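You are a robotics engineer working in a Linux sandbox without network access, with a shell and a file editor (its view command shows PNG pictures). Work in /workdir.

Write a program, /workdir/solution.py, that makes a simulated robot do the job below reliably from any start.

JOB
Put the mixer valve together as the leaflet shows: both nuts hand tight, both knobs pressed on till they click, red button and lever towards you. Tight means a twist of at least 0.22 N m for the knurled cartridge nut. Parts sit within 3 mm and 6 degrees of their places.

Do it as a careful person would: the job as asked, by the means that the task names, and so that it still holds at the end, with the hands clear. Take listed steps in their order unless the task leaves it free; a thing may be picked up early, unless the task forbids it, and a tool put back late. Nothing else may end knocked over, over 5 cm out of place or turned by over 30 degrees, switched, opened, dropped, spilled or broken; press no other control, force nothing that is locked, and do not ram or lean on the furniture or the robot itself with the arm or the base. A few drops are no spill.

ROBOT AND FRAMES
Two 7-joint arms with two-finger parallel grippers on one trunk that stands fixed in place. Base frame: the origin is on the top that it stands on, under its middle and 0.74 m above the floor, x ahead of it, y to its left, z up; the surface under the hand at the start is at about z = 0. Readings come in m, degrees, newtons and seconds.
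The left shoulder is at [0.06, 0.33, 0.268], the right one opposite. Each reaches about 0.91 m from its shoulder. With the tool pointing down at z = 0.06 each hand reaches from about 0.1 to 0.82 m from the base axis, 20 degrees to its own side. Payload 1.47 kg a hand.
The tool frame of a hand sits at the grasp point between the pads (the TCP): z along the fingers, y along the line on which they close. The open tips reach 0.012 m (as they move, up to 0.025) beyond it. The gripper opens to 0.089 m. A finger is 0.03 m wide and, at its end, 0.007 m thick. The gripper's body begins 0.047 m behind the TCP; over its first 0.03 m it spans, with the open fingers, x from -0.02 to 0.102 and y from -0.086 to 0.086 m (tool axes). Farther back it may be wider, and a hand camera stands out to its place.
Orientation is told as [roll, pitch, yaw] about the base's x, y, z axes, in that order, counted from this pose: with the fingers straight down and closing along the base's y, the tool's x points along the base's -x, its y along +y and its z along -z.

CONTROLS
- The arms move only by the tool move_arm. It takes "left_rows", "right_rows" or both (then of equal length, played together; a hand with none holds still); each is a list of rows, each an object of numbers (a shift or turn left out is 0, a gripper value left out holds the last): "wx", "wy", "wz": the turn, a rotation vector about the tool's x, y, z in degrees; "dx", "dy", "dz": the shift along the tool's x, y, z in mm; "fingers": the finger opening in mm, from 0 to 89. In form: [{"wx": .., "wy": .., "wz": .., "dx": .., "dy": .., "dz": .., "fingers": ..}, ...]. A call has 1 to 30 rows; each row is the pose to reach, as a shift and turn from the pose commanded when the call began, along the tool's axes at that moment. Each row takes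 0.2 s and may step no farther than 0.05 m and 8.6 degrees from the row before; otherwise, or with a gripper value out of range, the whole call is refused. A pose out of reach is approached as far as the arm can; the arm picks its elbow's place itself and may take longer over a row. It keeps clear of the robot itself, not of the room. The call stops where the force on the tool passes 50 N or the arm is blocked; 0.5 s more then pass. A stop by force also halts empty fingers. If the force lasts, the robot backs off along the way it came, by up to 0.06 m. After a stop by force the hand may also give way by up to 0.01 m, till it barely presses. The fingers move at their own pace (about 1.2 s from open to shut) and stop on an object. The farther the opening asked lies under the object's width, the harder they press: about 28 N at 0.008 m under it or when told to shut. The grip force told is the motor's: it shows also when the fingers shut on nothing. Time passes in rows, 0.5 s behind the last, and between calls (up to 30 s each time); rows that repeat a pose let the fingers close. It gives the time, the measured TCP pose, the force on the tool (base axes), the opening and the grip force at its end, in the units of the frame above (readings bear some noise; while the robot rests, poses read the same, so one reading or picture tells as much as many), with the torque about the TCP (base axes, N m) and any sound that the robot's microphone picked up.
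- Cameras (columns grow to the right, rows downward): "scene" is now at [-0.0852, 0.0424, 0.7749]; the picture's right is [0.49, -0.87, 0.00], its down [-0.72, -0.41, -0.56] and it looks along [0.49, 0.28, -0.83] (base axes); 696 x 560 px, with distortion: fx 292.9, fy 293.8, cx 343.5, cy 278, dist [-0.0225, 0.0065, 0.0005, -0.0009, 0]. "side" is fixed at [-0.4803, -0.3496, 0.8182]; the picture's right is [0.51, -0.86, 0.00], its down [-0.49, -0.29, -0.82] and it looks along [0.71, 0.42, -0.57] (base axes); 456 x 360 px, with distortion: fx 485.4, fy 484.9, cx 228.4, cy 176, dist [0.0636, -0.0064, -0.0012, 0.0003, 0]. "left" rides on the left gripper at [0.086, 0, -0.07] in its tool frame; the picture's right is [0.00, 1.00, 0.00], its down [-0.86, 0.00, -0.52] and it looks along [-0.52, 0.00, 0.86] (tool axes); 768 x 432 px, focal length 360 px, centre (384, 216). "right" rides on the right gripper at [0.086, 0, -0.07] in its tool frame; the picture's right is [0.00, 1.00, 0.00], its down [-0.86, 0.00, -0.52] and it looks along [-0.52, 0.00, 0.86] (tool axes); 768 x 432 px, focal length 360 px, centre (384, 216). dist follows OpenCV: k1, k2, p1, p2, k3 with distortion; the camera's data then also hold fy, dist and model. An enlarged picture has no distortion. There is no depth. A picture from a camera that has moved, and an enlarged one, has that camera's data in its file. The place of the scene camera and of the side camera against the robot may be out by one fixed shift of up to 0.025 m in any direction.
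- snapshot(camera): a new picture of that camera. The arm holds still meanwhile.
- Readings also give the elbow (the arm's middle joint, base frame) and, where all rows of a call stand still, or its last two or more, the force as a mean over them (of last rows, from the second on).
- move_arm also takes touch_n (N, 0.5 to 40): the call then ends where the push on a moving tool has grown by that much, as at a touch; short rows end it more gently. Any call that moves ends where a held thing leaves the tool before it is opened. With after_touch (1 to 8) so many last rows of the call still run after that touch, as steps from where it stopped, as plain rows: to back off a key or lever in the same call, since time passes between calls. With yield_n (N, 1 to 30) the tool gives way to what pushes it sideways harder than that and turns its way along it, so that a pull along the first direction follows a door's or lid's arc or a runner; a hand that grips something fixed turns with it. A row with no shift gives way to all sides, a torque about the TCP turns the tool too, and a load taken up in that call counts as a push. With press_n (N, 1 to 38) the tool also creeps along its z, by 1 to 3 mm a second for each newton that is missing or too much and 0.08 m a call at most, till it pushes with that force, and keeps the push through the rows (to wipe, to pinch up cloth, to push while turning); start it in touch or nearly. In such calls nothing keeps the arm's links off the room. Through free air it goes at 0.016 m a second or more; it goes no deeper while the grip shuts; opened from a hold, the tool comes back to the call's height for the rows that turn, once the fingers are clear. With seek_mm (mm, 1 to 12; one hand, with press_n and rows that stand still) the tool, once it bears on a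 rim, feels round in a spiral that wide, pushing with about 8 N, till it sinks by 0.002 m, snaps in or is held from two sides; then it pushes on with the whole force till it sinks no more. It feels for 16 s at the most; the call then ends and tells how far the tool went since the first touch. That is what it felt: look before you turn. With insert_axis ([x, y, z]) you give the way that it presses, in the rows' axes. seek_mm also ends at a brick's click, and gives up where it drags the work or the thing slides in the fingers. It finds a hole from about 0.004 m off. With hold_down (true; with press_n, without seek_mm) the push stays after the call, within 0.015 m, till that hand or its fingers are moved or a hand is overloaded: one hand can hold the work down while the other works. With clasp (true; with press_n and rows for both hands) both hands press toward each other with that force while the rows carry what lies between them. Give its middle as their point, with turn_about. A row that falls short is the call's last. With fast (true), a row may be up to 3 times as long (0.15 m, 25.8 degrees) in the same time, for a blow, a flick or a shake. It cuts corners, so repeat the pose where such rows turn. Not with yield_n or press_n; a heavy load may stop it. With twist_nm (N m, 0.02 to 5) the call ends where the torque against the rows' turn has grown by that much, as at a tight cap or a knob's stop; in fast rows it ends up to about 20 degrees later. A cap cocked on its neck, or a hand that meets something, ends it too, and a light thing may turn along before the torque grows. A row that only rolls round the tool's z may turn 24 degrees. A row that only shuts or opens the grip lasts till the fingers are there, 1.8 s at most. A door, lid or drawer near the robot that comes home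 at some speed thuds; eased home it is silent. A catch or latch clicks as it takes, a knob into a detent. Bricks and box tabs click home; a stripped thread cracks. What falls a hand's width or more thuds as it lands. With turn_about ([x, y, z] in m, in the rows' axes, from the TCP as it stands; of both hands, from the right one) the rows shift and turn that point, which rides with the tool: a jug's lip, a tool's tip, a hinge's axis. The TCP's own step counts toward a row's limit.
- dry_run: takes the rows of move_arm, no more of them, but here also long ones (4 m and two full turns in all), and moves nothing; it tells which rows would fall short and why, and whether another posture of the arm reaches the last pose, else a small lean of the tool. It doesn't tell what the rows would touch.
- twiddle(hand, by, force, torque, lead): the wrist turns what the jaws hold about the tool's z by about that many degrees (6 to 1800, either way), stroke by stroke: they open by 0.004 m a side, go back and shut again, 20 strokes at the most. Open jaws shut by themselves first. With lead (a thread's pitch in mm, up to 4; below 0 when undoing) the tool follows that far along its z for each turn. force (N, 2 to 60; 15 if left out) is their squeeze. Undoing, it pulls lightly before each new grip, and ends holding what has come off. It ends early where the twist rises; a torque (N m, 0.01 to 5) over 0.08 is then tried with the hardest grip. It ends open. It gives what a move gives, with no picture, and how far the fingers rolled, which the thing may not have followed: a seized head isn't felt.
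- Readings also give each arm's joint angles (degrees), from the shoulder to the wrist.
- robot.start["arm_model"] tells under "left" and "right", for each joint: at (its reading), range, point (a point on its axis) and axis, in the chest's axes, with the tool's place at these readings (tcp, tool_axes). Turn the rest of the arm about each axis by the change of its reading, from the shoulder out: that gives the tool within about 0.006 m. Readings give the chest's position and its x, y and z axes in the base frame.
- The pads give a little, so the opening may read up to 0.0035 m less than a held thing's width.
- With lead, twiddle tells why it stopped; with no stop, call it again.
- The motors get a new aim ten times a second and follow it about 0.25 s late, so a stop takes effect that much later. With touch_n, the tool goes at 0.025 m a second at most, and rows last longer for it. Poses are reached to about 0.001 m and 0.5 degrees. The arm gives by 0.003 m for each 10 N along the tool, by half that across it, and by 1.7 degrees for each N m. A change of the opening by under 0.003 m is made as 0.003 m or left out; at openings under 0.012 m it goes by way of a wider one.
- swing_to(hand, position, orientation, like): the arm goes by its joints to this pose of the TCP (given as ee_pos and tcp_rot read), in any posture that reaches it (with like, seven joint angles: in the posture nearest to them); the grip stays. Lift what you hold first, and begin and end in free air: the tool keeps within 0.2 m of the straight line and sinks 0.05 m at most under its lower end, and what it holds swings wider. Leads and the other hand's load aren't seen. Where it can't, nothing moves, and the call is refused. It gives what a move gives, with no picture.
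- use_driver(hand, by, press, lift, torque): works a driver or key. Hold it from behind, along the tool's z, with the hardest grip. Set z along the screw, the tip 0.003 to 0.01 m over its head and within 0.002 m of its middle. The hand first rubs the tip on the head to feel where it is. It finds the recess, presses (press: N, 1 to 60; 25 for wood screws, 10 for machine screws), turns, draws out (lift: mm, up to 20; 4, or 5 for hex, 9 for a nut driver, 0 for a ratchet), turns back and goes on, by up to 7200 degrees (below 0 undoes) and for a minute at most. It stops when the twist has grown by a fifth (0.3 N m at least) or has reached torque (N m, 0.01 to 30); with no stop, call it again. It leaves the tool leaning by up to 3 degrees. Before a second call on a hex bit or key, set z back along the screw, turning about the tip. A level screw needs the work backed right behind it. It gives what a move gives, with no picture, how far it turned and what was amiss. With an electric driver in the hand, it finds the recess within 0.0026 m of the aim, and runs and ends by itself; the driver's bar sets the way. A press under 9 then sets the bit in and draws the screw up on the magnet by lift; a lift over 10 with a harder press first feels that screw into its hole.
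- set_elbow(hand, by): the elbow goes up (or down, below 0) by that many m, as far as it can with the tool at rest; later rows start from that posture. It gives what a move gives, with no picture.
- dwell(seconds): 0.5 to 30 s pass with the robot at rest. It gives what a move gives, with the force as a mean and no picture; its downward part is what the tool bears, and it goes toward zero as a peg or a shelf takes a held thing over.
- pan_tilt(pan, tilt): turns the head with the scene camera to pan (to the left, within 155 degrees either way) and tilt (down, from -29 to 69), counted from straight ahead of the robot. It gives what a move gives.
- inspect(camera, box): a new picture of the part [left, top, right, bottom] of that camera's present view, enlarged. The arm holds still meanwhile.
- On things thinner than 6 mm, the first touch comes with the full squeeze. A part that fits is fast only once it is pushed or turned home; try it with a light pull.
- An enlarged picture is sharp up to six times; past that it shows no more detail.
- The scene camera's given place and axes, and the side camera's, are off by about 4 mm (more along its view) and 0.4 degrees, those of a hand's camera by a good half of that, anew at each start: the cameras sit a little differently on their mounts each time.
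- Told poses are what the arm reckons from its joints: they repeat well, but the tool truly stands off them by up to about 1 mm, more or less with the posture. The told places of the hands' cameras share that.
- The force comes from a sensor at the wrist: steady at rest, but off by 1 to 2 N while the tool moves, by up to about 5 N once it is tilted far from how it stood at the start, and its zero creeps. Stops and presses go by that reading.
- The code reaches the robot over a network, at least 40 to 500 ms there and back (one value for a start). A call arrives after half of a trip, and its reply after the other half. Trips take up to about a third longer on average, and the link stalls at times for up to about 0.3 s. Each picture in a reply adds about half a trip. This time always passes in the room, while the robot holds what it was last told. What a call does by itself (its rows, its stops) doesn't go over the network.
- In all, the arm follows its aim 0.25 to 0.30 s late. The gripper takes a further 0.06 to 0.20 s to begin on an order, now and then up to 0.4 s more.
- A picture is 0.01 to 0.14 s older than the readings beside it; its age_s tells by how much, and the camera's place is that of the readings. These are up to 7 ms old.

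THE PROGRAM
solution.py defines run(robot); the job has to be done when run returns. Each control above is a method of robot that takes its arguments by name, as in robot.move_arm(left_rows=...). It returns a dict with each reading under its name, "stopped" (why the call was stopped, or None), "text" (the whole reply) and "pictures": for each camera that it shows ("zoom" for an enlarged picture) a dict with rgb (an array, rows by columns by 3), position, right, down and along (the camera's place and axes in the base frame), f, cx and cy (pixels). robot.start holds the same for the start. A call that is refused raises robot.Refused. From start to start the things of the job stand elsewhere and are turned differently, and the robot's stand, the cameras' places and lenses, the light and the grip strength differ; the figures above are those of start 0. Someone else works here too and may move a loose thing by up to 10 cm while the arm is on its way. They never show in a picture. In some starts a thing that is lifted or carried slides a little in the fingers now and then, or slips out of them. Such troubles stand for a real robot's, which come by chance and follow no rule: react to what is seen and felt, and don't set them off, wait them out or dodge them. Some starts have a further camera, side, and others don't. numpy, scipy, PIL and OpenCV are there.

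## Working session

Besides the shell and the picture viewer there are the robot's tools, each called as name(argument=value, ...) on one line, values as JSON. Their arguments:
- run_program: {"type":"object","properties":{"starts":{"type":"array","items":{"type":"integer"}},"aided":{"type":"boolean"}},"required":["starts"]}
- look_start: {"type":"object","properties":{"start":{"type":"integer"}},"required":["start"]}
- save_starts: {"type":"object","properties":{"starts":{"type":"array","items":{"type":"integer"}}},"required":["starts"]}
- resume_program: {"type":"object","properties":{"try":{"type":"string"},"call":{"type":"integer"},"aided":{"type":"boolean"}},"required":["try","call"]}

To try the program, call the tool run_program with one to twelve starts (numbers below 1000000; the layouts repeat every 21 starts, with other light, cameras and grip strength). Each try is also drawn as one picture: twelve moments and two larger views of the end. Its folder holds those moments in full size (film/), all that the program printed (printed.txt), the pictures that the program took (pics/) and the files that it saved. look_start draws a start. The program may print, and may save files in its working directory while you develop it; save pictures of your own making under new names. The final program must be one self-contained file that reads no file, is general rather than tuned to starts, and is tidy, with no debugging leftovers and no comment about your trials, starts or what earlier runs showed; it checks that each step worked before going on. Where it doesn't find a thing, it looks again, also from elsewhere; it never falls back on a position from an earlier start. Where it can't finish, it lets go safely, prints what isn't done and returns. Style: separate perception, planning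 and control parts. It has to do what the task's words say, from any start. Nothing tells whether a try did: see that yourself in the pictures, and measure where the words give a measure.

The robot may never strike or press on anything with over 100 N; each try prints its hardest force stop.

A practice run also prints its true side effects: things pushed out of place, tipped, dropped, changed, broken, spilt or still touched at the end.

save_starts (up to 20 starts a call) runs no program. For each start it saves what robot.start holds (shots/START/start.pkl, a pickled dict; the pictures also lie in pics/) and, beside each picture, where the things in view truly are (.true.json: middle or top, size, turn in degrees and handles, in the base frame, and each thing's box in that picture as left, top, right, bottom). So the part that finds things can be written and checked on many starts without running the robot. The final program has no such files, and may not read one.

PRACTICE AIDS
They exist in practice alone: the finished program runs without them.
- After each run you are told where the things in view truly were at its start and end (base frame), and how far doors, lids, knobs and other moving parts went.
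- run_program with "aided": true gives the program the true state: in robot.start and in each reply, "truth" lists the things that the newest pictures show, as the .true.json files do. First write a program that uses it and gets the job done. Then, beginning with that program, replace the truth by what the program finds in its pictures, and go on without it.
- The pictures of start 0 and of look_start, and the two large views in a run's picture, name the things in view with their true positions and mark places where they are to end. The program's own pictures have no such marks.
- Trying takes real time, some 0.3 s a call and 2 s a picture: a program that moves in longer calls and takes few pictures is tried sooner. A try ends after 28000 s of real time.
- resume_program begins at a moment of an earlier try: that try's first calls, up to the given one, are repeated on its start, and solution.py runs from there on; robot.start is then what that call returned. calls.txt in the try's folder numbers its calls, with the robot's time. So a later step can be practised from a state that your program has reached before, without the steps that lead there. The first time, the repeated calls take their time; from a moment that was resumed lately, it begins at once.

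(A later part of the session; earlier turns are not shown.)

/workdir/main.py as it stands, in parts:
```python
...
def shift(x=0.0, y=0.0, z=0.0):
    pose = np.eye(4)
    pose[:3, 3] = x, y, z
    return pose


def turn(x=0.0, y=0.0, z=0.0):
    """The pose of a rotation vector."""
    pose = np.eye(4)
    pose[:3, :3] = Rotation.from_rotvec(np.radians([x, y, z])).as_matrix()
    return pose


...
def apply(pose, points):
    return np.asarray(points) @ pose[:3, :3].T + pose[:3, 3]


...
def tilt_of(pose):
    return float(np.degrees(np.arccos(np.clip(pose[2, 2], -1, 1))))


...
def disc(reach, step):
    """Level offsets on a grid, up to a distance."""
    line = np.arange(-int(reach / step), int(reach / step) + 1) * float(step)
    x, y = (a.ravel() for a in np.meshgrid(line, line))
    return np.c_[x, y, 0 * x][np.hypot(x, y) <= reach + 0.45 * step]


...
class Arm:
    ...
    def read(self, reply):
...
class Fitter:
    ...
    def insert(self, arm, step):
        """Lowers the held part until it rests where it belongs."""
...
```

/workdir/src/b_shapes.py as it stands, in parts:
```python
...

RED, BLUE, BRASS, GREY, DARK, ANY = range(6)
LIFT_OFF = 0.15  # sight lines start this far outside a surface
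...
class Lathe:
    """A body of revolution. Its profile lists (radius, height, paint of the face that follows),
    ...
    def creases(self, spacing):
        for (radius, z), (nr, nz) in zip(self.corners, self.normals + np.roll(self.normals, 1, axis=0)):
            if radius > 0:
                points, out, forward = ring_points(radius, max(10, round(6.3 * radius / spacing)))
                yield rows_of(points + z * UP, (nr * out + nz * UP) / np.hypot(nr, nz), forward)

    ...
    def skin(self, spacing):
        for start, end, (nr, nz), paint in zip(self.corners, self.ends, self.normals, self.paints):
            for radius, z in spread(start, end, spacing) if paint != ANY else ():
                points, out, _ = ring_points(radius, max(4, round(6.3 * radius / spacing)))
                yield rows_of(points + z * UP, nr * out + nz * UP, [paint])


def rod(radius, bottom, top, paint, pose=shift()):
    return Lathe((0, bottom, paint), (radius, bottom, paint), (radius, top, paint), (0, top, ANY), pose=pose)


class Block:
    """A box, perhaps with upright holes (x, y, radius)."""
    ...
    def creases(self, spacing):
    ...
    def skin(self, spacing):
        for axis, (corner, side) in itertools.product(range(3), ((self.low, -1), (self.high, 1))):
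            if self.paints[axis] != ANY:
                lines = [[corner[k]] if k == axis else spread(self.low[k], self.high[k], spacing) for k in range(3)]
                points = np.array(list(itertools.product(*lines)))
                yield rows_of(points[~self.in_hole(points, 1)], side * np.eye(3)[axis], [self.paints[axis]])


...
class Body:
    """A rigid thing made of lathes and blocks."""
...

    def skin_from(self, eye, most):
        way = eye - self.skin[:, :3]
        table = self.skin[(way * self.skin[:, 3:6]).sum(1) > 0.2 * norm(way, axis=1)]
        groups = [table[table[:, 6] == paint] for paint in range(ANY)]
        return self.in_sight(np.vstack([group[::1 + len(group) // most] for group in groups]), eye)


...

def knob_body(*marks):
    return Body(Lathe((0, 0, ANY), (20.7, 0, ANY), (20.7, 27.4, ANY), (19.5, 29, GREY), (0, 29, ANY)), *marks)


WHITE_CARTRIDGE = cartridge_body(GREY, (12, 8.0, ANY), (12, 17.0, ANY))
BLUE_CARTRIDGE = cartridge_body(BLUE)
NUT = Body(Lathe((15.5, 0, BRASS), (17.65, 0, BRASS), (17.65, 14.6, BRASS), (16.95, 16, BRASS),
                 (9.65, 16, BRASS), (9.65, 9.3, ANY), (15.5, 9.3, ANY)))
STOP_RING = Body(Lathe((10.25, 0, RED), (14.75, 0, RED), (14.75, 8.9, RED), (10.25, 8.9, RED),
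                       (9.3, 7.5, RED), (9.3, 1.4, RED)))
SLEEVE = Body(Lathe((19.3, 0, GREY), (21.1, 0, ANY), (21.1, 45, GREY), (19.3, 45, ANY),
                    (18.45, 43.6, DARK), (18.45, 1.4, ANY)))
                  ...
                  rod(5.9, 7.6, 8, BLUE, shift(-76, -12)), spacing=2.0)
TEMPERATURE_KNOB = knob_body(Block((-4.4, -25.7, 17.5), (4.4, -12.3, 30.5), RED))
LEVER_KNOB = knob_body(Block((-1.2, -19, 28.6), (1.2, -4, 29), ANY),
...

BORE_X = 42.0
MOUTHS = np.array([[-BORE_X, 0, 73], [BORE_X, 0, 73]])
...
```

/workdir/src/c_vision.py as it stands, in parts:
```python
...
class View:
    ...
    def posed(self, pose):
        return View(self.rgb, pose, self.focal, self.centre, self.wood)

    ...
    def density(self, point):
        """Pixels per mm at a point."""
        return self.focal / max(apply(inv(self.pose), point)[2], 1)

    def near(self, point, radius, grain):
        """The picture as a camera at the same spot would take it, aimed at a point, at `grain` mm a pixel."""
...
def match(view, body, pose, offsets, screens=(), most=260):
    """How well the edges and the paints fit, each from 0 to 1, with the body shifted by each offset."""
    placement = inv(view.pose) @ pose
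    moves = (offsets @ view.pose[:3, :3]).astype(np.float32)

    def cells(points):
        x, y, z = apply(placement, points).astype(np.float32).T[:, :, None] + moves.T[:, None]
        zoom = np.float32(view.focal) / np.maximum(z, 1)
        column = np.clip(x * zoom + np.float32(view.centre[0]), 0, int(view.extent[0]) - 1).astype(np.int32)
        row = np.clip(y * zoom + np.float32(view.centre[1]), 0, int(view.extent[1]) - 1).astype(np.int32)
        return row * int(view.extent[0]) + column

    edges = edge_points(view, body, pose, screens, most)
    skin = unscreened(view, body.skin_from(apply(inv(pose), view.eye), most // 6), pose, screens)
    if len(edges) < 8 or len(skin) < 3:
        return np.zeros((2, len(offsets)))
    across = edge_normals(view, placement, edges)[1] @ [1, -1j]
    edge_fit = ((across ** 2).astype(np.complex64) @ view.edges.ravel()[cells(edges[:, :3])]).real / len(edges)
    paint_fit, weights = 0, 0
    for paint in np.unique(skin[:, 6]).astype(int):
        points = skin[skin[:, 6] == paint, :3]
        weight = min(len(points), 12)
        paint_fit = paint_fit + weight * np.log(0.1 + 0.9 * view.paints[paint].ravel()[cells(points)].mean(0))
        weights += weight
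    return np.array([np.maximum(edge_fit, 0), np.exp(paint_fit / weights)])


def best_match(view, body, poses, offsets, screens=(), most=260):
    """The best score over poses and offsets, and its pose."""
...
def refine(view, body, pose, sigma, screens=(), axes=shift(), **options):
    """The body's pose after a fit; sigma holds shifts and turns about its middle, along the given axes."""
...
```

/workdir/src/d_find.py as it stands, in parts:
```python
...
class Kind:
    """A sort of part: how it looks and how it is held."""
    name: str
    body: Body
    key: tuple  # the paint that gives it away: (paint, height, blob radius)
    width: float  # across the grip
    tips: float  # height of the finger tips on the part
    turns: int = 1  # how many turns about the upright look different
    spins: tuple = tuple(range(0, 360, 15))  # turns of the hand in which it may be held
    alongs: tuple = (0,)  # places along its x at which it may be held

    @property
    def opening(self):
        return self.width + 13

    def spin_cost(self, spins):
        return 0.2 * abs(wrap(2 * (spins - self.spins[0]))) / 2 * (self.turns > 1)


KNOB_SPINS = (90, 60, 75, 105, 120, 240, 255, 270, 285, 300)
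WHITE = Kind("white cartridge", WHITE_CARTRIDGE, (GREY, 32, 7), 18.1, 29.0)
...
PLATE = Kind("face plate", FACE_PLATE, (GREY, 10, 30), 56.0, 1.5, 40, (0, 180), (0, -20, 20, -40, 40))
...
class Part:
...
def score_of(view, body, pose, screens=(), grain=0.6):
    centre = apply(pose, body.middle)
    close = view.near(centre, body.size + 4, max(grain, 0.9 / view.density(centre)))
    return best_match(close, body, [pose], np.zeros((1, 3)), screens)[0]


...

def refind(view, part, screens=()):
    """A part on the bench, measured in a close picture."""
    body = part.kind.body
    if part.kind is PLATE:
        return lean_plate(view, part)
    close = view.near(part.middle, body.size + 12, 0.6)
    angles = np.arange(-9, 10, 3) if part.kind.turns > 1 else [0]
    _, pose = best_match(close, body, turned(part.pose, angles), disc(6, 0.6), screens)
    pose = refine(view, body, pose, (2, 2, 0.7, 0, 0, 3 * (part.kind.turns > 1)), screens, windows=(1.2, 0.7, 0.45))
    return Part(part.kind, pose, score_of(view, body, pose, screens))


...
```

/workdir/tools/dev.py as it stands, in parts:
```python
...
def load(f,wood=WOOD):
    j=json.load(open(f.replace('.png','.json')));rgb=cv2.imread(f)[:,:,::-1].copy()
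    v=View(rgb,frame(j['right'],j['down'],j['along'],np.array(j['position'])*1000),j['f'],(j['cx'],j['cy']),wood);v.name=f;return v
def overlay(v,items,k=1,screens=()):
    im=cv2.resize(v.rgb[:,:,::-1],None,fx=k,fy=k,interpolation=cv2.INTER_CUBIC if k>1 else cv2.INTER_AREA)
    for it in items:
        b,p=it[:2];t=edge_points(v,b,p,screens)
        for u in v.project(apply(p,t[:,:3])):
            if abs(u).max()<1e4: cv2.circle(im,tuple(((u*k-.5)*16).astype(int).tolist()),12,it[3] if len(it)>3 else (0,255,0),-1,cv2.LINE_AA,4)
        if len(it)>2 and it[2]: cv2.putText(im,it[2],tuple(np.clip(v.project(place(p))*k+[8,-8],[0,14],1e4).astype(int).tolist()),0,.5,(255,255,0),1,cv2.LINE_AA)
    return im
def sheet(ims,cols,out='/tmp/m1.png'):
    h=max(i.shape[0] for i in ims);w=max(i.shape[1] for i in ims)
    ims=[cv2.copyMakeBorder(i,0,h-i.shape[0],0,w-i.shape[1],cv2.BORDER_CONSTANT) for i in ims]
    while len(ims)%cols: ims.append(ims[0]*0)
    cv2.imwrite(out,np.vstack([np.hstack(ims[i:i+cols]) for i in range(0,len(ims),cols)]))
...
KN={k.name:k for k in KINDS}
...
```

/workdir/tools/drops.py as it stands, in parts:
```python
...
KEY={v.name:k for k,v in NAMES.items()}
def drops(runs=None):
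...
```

View /tmp/m1.png

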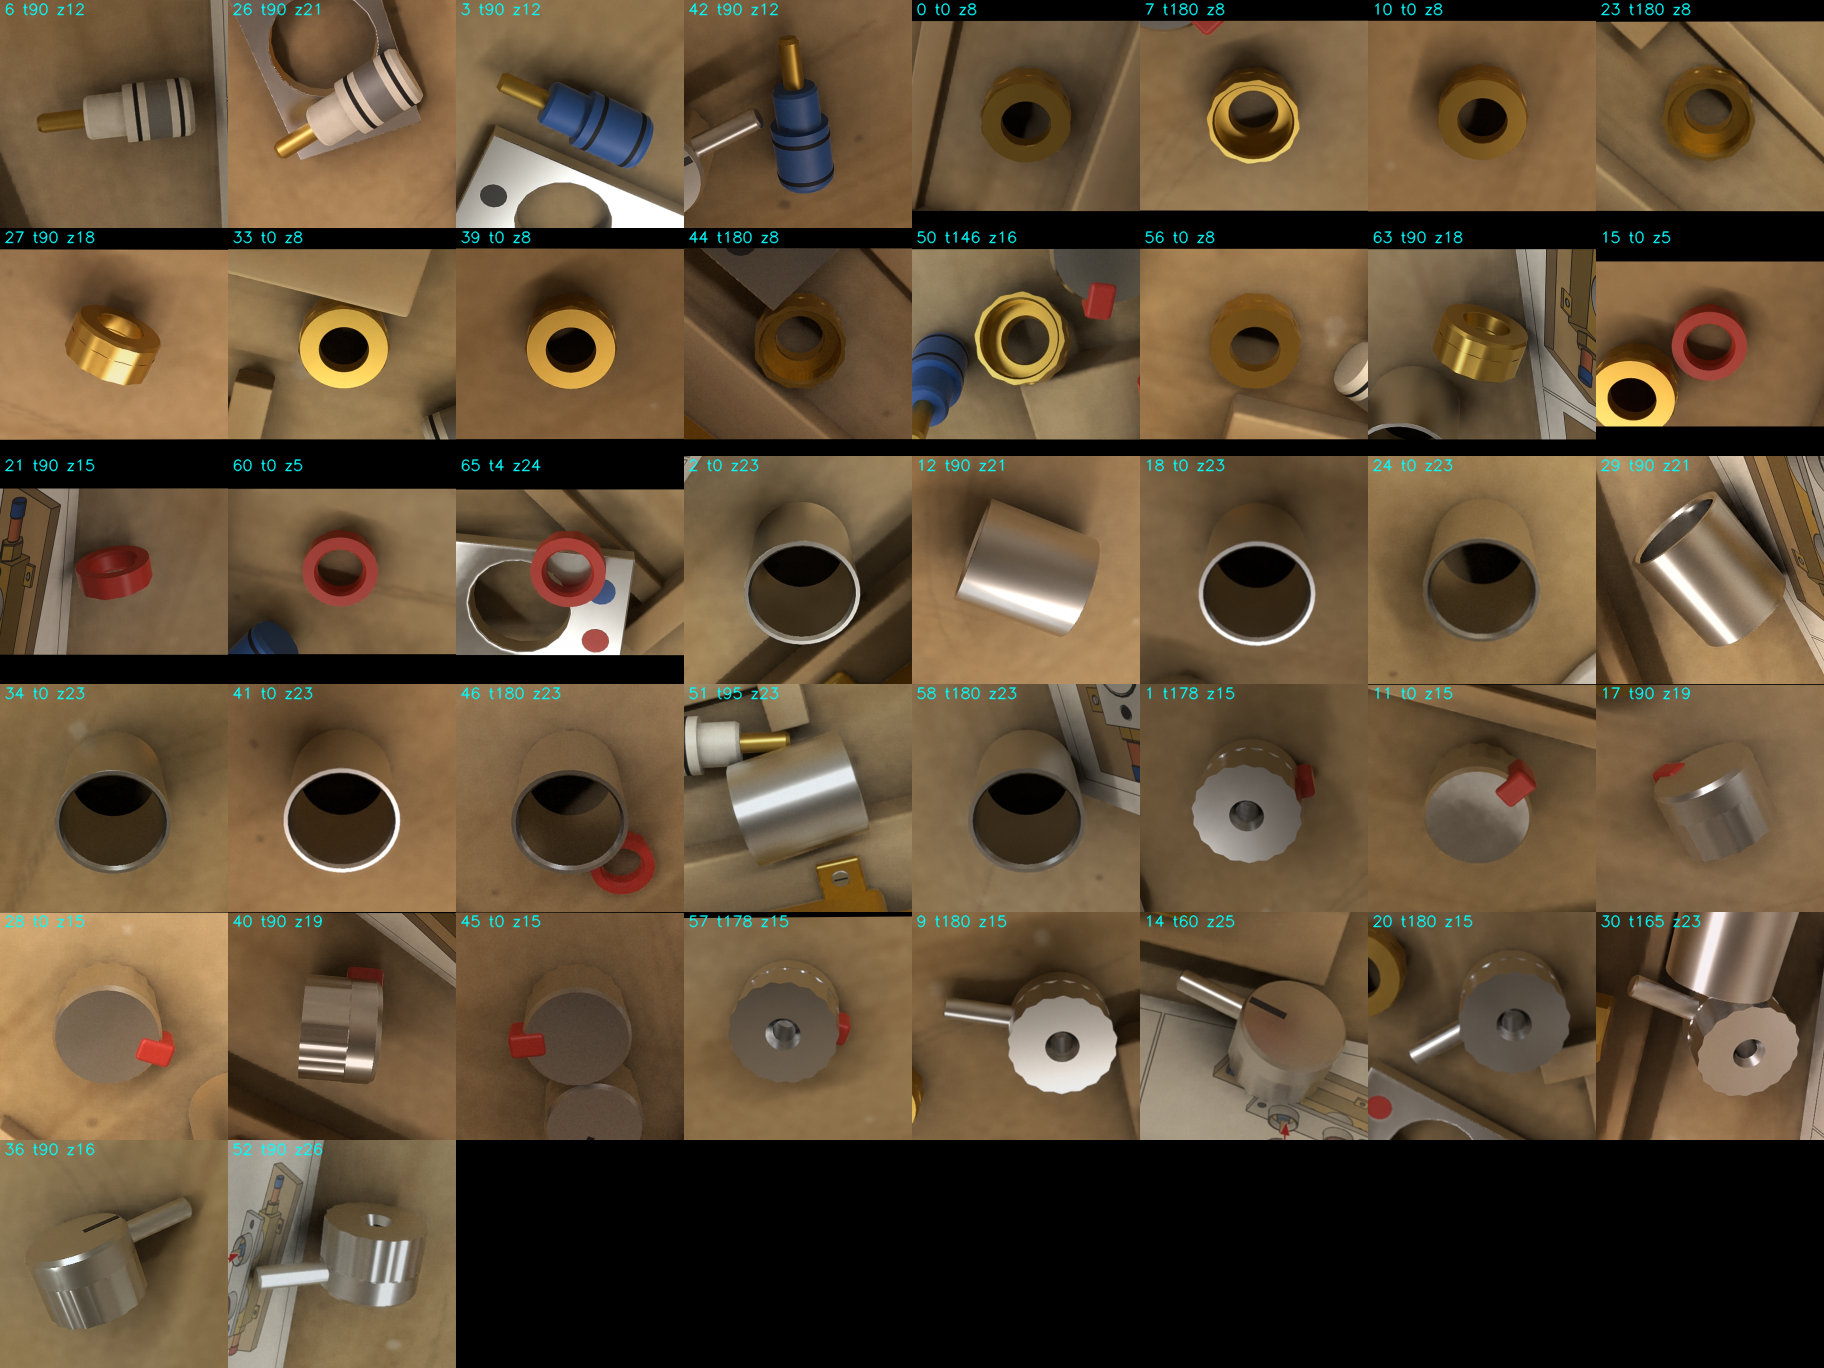

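```bash
cd /workdir; python3 - <<'E'
p='src/b_shapes.py';s=open(p).read()
s=s.replace("RED, BLUE, BRASS, GREY, DARK, ANY = range(6)","RED, BLUE, BRASS, GREY, DARK, CHROME, ANY = range(7)")
s=s.replace('''    def skin_from(self, eye, most):
        way = eye - self.skin[:, :3]
        table = self.skin[(way * self.skin[:, 3:6]).sum(1) > 0.2 * norm(way, axis=1)]
        groups = [table[table[:, 6] == paint] for paint in range(ANY)]
''','''    def skin_from(self, eye, up, most):
        """Painted points in sight. Chrome counts as grey where it mirrors the ceiling."""
        way = eye - self.skin[:, :3]
        way /= norm(way, axis=1)[:, None]
        facing = (way * self.skin[:, 3:6]).sum(1)
        table = self.skin.copy()
        table[(table[:, 6] == CHROME) & (2 * facing * (table[:, 3:6] @ up) - way @ up > 0.3), 6] = GREY
        groups = [table[(table[:, 6] == paint) & (facing > 0.2)] for paint in range(CHROME)]
''')
a=s.index('def knob_body');b=s.index('WHITE_CARTRIDGE =')
s=s[:a]+s[b:]
s=s.replace('''SLEEVE = Body(Lathe((19.3, 0, GREY), (21.1, 0, ANY), (21.1, 45, GREY), (19.3, 45, ANY),''','''SLEEVE = Body(Lathe((19.3, 0, CHROME), (21.1, 0, CHROME), (21.1, 45, CHROME), (19.3, 45, ANY),''')
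a=s.index('TEMPERATURE_KNOB =');b=s.index('BORE_X = ')
s=s[:a]+'''BARE_KNOB = Body(Lathe((6.3, 0, CHROME), (20.7, 0, CHROME), (20.7, 27.4, ANY), (19.5, 29, CHROME), (0, 29, ANY),
                       (0, 17, ANY), (4.1, 17, ANY), (4.1, 2.2, ANY)))
TEMPERATURE_KNOB = Body(*BARE_KNOB.pieces, Block((-4.4, -25.7, 17.5), (4.4, -12.3, 30.5), RED))
LEVER_KNOB = Body(*BARE_KNOB.pieces, Block((-1.2, -19, 28.6), (1.2, -4, 29), ANY),
                  rod(3.4, 19, 47.7, CHROME, shift(z=22) @ turn(x=90)))

'''+s[b:]
s=s.replace('''(9.65, 9.3, ANY), (15.5, 9.3, ANY)))''','''(9.65, 9.3, BRASS), (15.5, 9.3, BRASS)))''')
open(p,'w').write(s)
p='src/c_vision.py';s=open(p).read()
s=s.replace("body.skin_from(apply(inv(pose), view.eye), most // 6)","body.skin_from(apply(inv(pose), view.eye), pose[2, :3], most // 6)")
s=s.replace('''    if len(edges) < 8 or len(skin) < 3:
        return''','''    if len(edges) < 8:
        return''')
s=s.replace("    paint_fit, weights = 0, 0\n","    paint_fit, weights = np.full(len(offsets), -0.1), 0.1\n")
open(p,'w').write(s)
E
cat > /tmp/f0.py <<'E'
import sys;sys.path.insert(0,'/workdir/tools')
from drops import *
pickle.dump([{k:(v if k not in('far','near','zoom','kind') else v.name if k=='kind' else {a:b for a,b in v.items() if a!='view'}) for k,v in d.items()} for d in drops()],open('/tmp/drops.pkl','wb'))
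E
python3 /tmp/f0.py
cat >> tools/drops.py <<'E'
def cached():
    D=pickle.load(open('/tmp/drops.pkl','rb'))
    for d in D: d['kind']=KN[d['kind']]
    return D
def vw(r): return load(r['file'],r['wood']).posed(r['camera'])
E
python3 - <<'E'
p='/workdir/src/d_find.py';s=open(p).read()
s=s.replace('''def refind(view''','''def stances(kind):
    """Turnings that point a part's axis in all directions."""
    rings = ((0, 1), (30, 6), (60, 12), (90, 24), (120, 12), (150, 6), (180, 1))
    return [turn(z=azimuth) @ turn(y=tilt) for tilt, count in rings if tilt <= 90 or not kind.reversible
            for azimuth in range(0, 180 if tilt == 90 and kind.reversible else 360, 360 // count)]


def swivelled(pose, about, turns):
    """The pose turned by rotation vectors of its own frame about one of its points."""
    return [pose @ shift(*about) @ turn(*vector) @ shift(*-about) for vector in turns]


def polish(view, kind, pose, screens):
    """A part in any stance, from a rough pose."""
    body, about = kind.body, kind.core.middle
    centre = apply(pose, about)
    close = view.near(centre, body.size + 22, max(0.7, 0.9 / view.density(centre)))
    sight = (view.eye - centre) / (view.eye - centre)[2]
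    if kind.turns > 1:
        _, pose = best_match(close, body, swivelled(pose, about, [(0, 0, a) for a in range(0, 360, 12)]),
                             disc(3, 1.5), screens, most=160)
    for step, heights in ((10, (0, 9, 18)), (5, (-4, 0, 4))):
        offsets = np.vstack([disc(0.35 * step, 0.1 * step) + height * sight for height in heights])
        _, pose = best_match(close, body, swivelled(pose, about, disc(step, step)), offsets, screens, most=160)
    pose = refine(view, body, pose, (2, 2, 4, 4, 4, 4), screens, windows=(1.8, 1.2, 0.8, 0.6, 0.5))
    return Part(kind, pose, score_of(view, body, pose, screens))


def find_fallen(view, kind, spot, reach, screens=()):
    """Likely fits of a round part in any stance, near a spot on what it lies on."""
    core = kind.core
    centre = spot + 16 * UP
    coarse = view.near(centre, core.size + reach + 16, 1.3)
    fits = []
    for stance in stances(kind):
        middle = apply(stance, core.middle)
        height = middle[2] - apply(stance, core.creases[:, :3])[:, 2].min() + spot[2]
        pose = shift(*centre + (view.eye - centre) * (height - centre[2]) / (view.eye - centre)[2] - middle) @ stance
        fits.append(best_match(coarse, core, [pose], disc(reach, 2), screens, most=110))
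    return sorted(fits, key=lambda fit: -fit[0])


def refind(view''')
s=s.replace('''    alongs: tuple = (0,)  # places along its x at which it may be held
''','''    alongs: tuple = (0,)  # places along its x at which it may be held

    @property
    def core(self):
        """The body of revolution that makes up most of it."""
        return self.body if self.turns == 1 else BARE_KNOB

    @property
    def reversible(self):
        return self.body in (SLEEVE, STOP_RING)
''')
open(p,'w').write(s)
E
cat > /tmp/f1.py <<'E'
import sys;sys.path.insert(0,'/workdir/tools')
from drops import *
tag=sys.argv[1];ims=[]
for i,d in enumerate(cached()):
    k=d['kind']
    if k is PLATE or (len(sys.argv)>2 and KEY[k.name] not in sys.argv[2:]): continue
    v=vw(d[tag]);t=time.time();c=d['c'];spot=c+(v.eye-c)*(16-c[2])/(v.eye-c)[2];spot[2]=0
    fits=find_fallen(v,k,spot+[5,-4,0],18);t1=time.time()-t
    P_=[polish(v,k,p,()) for s,p in fits[:5]];j=int(np.argmax([p.score for p in P_]));b=P_[j]
    tt=d['t']['tilt'];tl=tilt_of(b.pose)
    if k.reversible: tt=min(tt,180-tt);tl=min(tl,180-tl)
    bad=norm(b.middle-c)>6 or abs(tt-tl)>8
    print(i,KEY[k.name],'t',tt,'z',c[2],'| coarse %.2f #%d fine %.2f'%(fits[j][0],j,b.score),(b.middle-c).round(1),'t%.0f'%tl,'bottom %.1f'%b.bottom,'%.1f %.1fs'%(t1,time.time()-t),'BAD' if bad else '')
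    if bad: ims.append(overlay(v.near(c,50,50/140),[(k.body,b.pose,str(i))]))
if ims: sheet(ims,6)
E
python3 /tmp/f1.py near
```

```text
0 nut t 0 z 8.0 | coarse 0.92 #1 fine 0.93 [-1.  -1.1 -1.4] t1 bottom -1.7 0.1 0.3s 
1 temperature t 178 z 15.0 | coarse 0.87 #0 fine 0.83 [-5.4 -3.  -5.4] t175 bottom -5.9 0.1 0.5s BAD
2 sleeve t 0 z 23.0 | coarse 0.89 #0 fine 0.92 [-0.9 -0.3 -0.4] t0 bottom 0.0 0.0 0.3s 
3 blue t 90 z 12.0 | coarse 0.61 #1 fine 0.79 [-0.5  0.3 -1.8] t91 bottom -1.7 0.1 0.4s 
4 ring t 0 z 5.0 | coarse 0.90 #0 fine 0.85 [-0.  -0.9 -2.2] t2 bottom -2.2 0.0 0.2s 
6 white t 90 z 12.0 | coarse 0.52 #2 fine 0.83 [-2.9 -1.2 -5.4] t91 bottom -5.2 0.1 0.4s BAD
7 nut t 180 z 8.0 | coarse 0.85 #1 fine 0.87 [-0.1  0.8 -1.9] t153 bottom -8.6 0.1 0.3s BAD
8 blue t 90 z 12.0 | coarse 0.61 #0 fine 0.78 [-0.3 -0.  -3. ] t91 bottom -2.8 0.1 0.4s 
9 lever t 180 z 15.0 | coarse 0.84 #1 fine 0.88 [-0.8 -0.1 -2. ] t180 bottom -1.6 0.1 0.6s 
10 nut t 0 z 8.0 | coarse 0.93 #0 fine 0.94 [ 0.1  0.3 -2.1] t1 bottom -2.4 0.1 0.3s 
11 temperature t 0 z 15.0 | coarse 0.73 #0 fine 0.84 [-1.3  1.  -1. ] t2 bottom -1.9 0.1 0.5s 
12 sleeve t 90 z 21.0 | coarse 0.79 #0 fine 0.84 [ 0.6 -0.8 -0. ] t89 bottom -0.4 0.1 0.3s 
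13 blue t 90 z 12.0 | coarse 0.64 #0 fine 0.82 [ 19.3 -15.5   8.9] t165 bottom -10.0 0.1 0.4s BAD
14 lever t 60 z 25.0 | coarse 0.56 #4 fine 0.57 [ 6.2 -2.3 -1.7] t110 bottom -4.6 0.1 0.6s BAD
15 ring t 0 z 5.0 | coarse 0.98 #0 fine 0.98 [-0.9  0.8 -1.9] t1 bottom -1.7 0.0 0.2s 
16 white t 90 z 12.0 | coarse 0.55 #1 fine 0.79 [-0.8  1.7 -3.3] t91 bottom -3.2 0.1 0.5s 
17 temperature t 90 z 19.0 | coarse 0.60 #2 fine 0.59 [ 3.4 -0.5  0.6] t85 bottom -1.0 0.1 0.5s 
18 sleeve t 0 z 23.0 | coarse 0.89 #0 fine 0.91 [-0.7 -1.  -0.2] t1 bottom 0.1 0.1 0.3s 
19 blue t 90 z 12.0 | coarse 0.57 #2 fine 0.83 [-1.5  0.3 -2.9] t91 bottom -2.7 0.1 0.4s 
20 lever t 180 z 15.0 | coarse 0.75 #1 fine 0.80 [-0.4 -0.9 -1.6] t180 bottom -1.2 0.1 0.6s 
21 ring t 90 z 15.0 | coarse 0.81 #0 fine 0.85 [ 0.8  1.5 -2.6] t90 bottom -2.3 0.0 0.2s 
22 white t 90 z 12.0 | coarse 0.54 #2 fine 0.80 [-1.1 -0.4 -1.5] t90 bottom -1.7 0.1 0.4s 
23 nut t 180 z 8.0 | coarse 0.82 #3 fine 0.88 [-0.6 -0.7  0.5] t42 bottom -9.2 0.1 0.3s BAD
24 sleeve t 0 z 23.0 | coarse 0.78 #0 fine 0.79 [-0.5 -0.9 -1. ] t1 bottom -0.8 0.0 0.3s 
25 blue t 90 z 12.0 | coarse 0.59 #0 fine 0.69 [-0.9 -0.9 -1.7] t91 bottom -1.5 0.1 0.4s 
26 white t 90 z 21.0 | coarse 0.46 #3 fine 0.79 [-0.4  0.2 -0.5] t92 bottom 8.7 0.1 0.5s 
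27 nut t 90 z 18.0 | coarse 0.67 #3 fine 0.83 [-1.1  1.6 -1.1] t92 bottom -0.9 0.1 0.3s 
28 temperature t 0 z 15.0 | coarse 0.79 #0 fine 0.85 [-0.2  0.1 -0.7] t1 bottom -1.1 0.1 0.5s 
29 sleeve t 90 z 21.0 | coarse 0.58 #3 fine 0.84 [-0.   0.4  0.1] t89 bottom -0.2 0.1 0.3s 
30 lever t 165 z 23.0 | coarse 0.64 #3 fine 0.76 [-0.1 -0.5 -1.3] t164 bottom -1.2 0.1 0.6s 
31 ring t 14 z 8.0 | coarse 0.91 #1 fine 0.96 [-0.3  0.4 -0.8] t14 bottom -0.7 0.0 0.2s 
32 white t 90 z 12.0 | coarse 0.61 #1 fine 0.78 [-1.7 -1.3 -3.1] t89 bottom -3.6 0.1 0.4s 
33 nut t 0 z 8.0 | coarse 0.75 #2 fine 0.78 [-2.2 -0.  -3.2] t12 bottom -6.6 0.1 0.2s BAD
34 sleeve t 0 z 23.0 | coarse 0.79 #0 fine 0.81 [-0.   0.4 -0.6] t0 bottom -0.2 0.0 0.3s 
35 blue t 90 z 12.0 | coarse 0.57 #1 fine 0.68 [-1.  -0.6 -1.3] t91 bottom -1.1 0.1 0.4s 
36 lever t 90 z 16.0 | coarse 0.64 #1 fine 0.71 [ 0.5 -1.  -1.1] t90 bottom -1.0 0.1 0.6s 
37 ring t 0 z 5.0 | coarse 0.95 #1 fine 0.95 [-0.7  0.1 -0.9] t0 bottom -0.4 0.0 0.2s 
38 white t 90 z 12.0 | coarse 0.56 #1 fine 0.78 [-0.2  0.4 -2.6] t90 bottom -2.5 0.2 0.5s 
39 nut t 0 z 8.0 | coarse 0.94 #0 fine 0.90 [-0.1 -0.2 -0.3] t1 bottom -0.5 0.1 0.3s 
40 temperature t 90 z 19.0 | coarse 0.69 #3 fine 0.78 [-1.5 -0.1 -0.3] t92 bottom -5.2 0.1 0.5s 
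41 sleeve t 0 z 23.0 | coarse 0.90 #0 fine 0.91 [ 0.4 -0.1 -0.6] t0 bottom -0.2 0.0 0.3s 
42 blue t 90 z 12.0 | coarse 0.56 #3 fine 0.84 [ 0.1  0.  -2.1] t91 bottom -2.0 0.1 0.4s 
43 ring t 0 z 5.0 | coarse 0.93 #1 fine 0.94 [ 1.3  0.1 -2.2] t2 bottom -2.0 0.0 0.2s 
44 nut t 180 z 8.0 | coarse 0.90 #0 fine 0.86 [-0.5  0.7 -1. ] t179 bottom -1.1 0.1 0.3s 
45 temperature t 0 z 15.0 | coarse 0.73 #0 fine 0.81 [ 0.2  0.  -0.6] t0 bottom -1.0 0.1 0.6s 
46 sleeve t 0 z 23.0 | coarse 0.68 #0 fine 0.69 [ 0.1 -0.2 -0.2] t0 bottom 0.3 0.1 0.3s 
47 blue t 90 z 12.0 | coarse 0.59 #2 fine 0.78 [-0.1 -0.6 -2.7] t90 bottom -2.7 0.1 0.4s 
49 white t 90 z 12.0 | coarse 0.58 #1 fine 0.78 [ 1.1 -1.  -2.7] t89 bottom -3.1 0.1 0.4s 
50 nut t 146 z 16.0 | coarse 0.95 #0 fine 0.93 [-1.  -0.7 -3.5] t29 bottom -3.0 0.1 0.2s BAD
51 sleeve t 85 z 23.0 | coarse 0.71 #0 fine 0.77 [-0.7  2.9  1.1] t89 bottom 2.5 0.1 0.3s 
52 lever t 90 z 26.0 | coarse 0.69 #1 fine 0.75 [ 0.8  0.3 -1.5] t89 bottom -0.4 0.1 0.6s 
53 ring t 0 z 5.0 | coarse 0.96 #0 fine 0.96 [ 0.4  0.9 -2.2] t0 bottom -1.7 0.0 0.2s 
55 white t 90 z 12.0 | coarse 0.51 #2 fine 0.66 [-0.6  0.4  0.7] t103 bottom 1.7 0.2 0.5s BAD
56 nut t 0 z 8.0 | coarse 0.94 #1 fine 0.93 [-0.5  0.2 -0.1] t6 bottom -1.8 0.1 0.2s 
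57 temperature t 178 z 15.0 | coarse 0.81 #1 fine 0.75 [-3.4 -2.8 -3.4] t178 bottom -4.3 0.1 0.5s 
58 sleeve t 0 z 23.0 | coarse 0.88 #0 fine 0.88 [ 0.3 -0.2 -0.5] t0 bottom -0.2 0.1 0.3s 
59 blue t 90 z 12.0 | coarse 0.51 #4 fine 0.74 [ 0.6  0.1 -1.3] t94 bottom -0.8 0.2 0.5s 
60 ring t 0 z 5.0 | coarse 0.84 #4 fine 0.98 [ 0.5  0.8 -1.2] t3 bottom -1.4 0.0 0.2s 
62 white t 90 z 12.0 | coarse 0.61 #0 fine 0.77 [-0.1  0.6 -2.4] t90 bottom -2.4 0.2 0.5s 
63 nut t 90 z 18.0 | coarse 0.73 #1 fine 0.86 [-0.2  0.2 -1. ] t90 bottom -0.6 0.1 0.3s 
64 blue t 90 z 12.0 | coarse 0.58 #2 fine 0.84 [-0.   0.4 -1.1] t91 bottom -0.9 0.1 0.4s 
65 ring t 4 z 24.0 | coarse 0.91 #2 fine 0.97 [-0.1  0.5 -0.6] t4 bottom 18.1 0.1 0.3s 
```

View /tmp/m1.png

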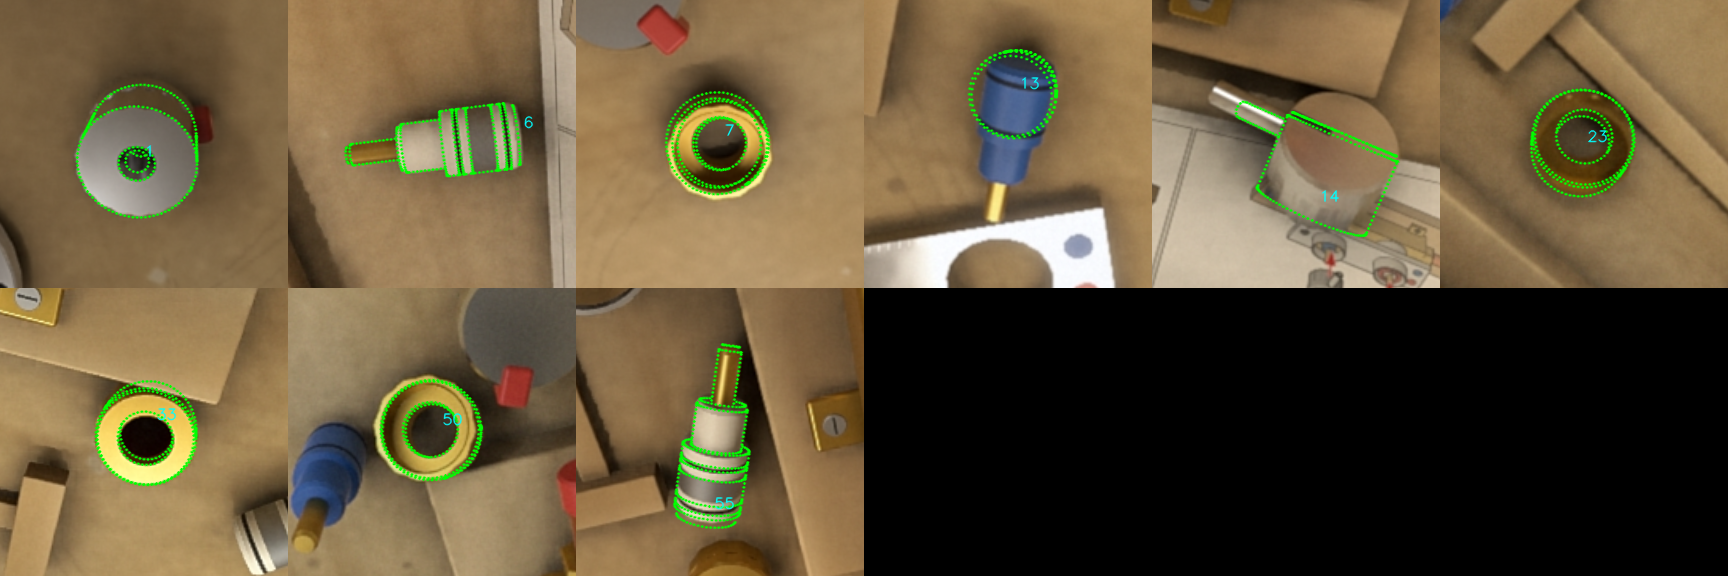

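```bash
cd /workdir; cat > /tmp/f2.py <<'E'
import sys;sys.path.insert(0,'/workdir/tools')
from drops import *
D=cached();ims=[]
for i in map(int,sys.argv[1:]):
    d=D[i];k=d['kind'];v=vw(d['zoom']);c=d['c'];spot=c+(v.eye-c)*(16-c[2])/(v.eye-c)[2];spot[2]=0
    P_=[polish(v,k,p,()) for s,p in find_fallen(v,k,spot,8)[:8]]
    b=max(P_,key=lambda p:p.score-.004*abs(tilt_of(p.pose)-d['t']['tilt']))
    p=shift(*c-b.middle)@b.pose;p=refine(v,k.body,p,(1,1,.1,1,1,3),windows=(1.2,.8,.5))
    print(i,b.score,b.middle-c,tilt_of(p))
    R=k.body.size-2
    ims.append(overlay(v.near(c,R,R/280),[(k.body,p,str(i))]))
sheet(ims,3,'/tmp/m2.png')
E
python3 /tmp/f2.py 7 44 1 9 40 52
```

```text
7 0.8543037723067921 [ 0.29 -0.02  1.17] 179.89059623077375
44 0.8424527955846153 [-1.91  0.72  2.21] 164.57061091319946
1 0.8172644229247131 [-4.03  1.78 -2.01] 177.10961494302393
9 0.6472199231798414 [ 3.17 -1.42  5.68] 151.9025160466187
40 0.7264515221896114 [2.71 1.14 1.74] 89.70264032524996
52 0.7331884226964359 [-0.55  0.79  2.6 ] 90.92220511958119
```

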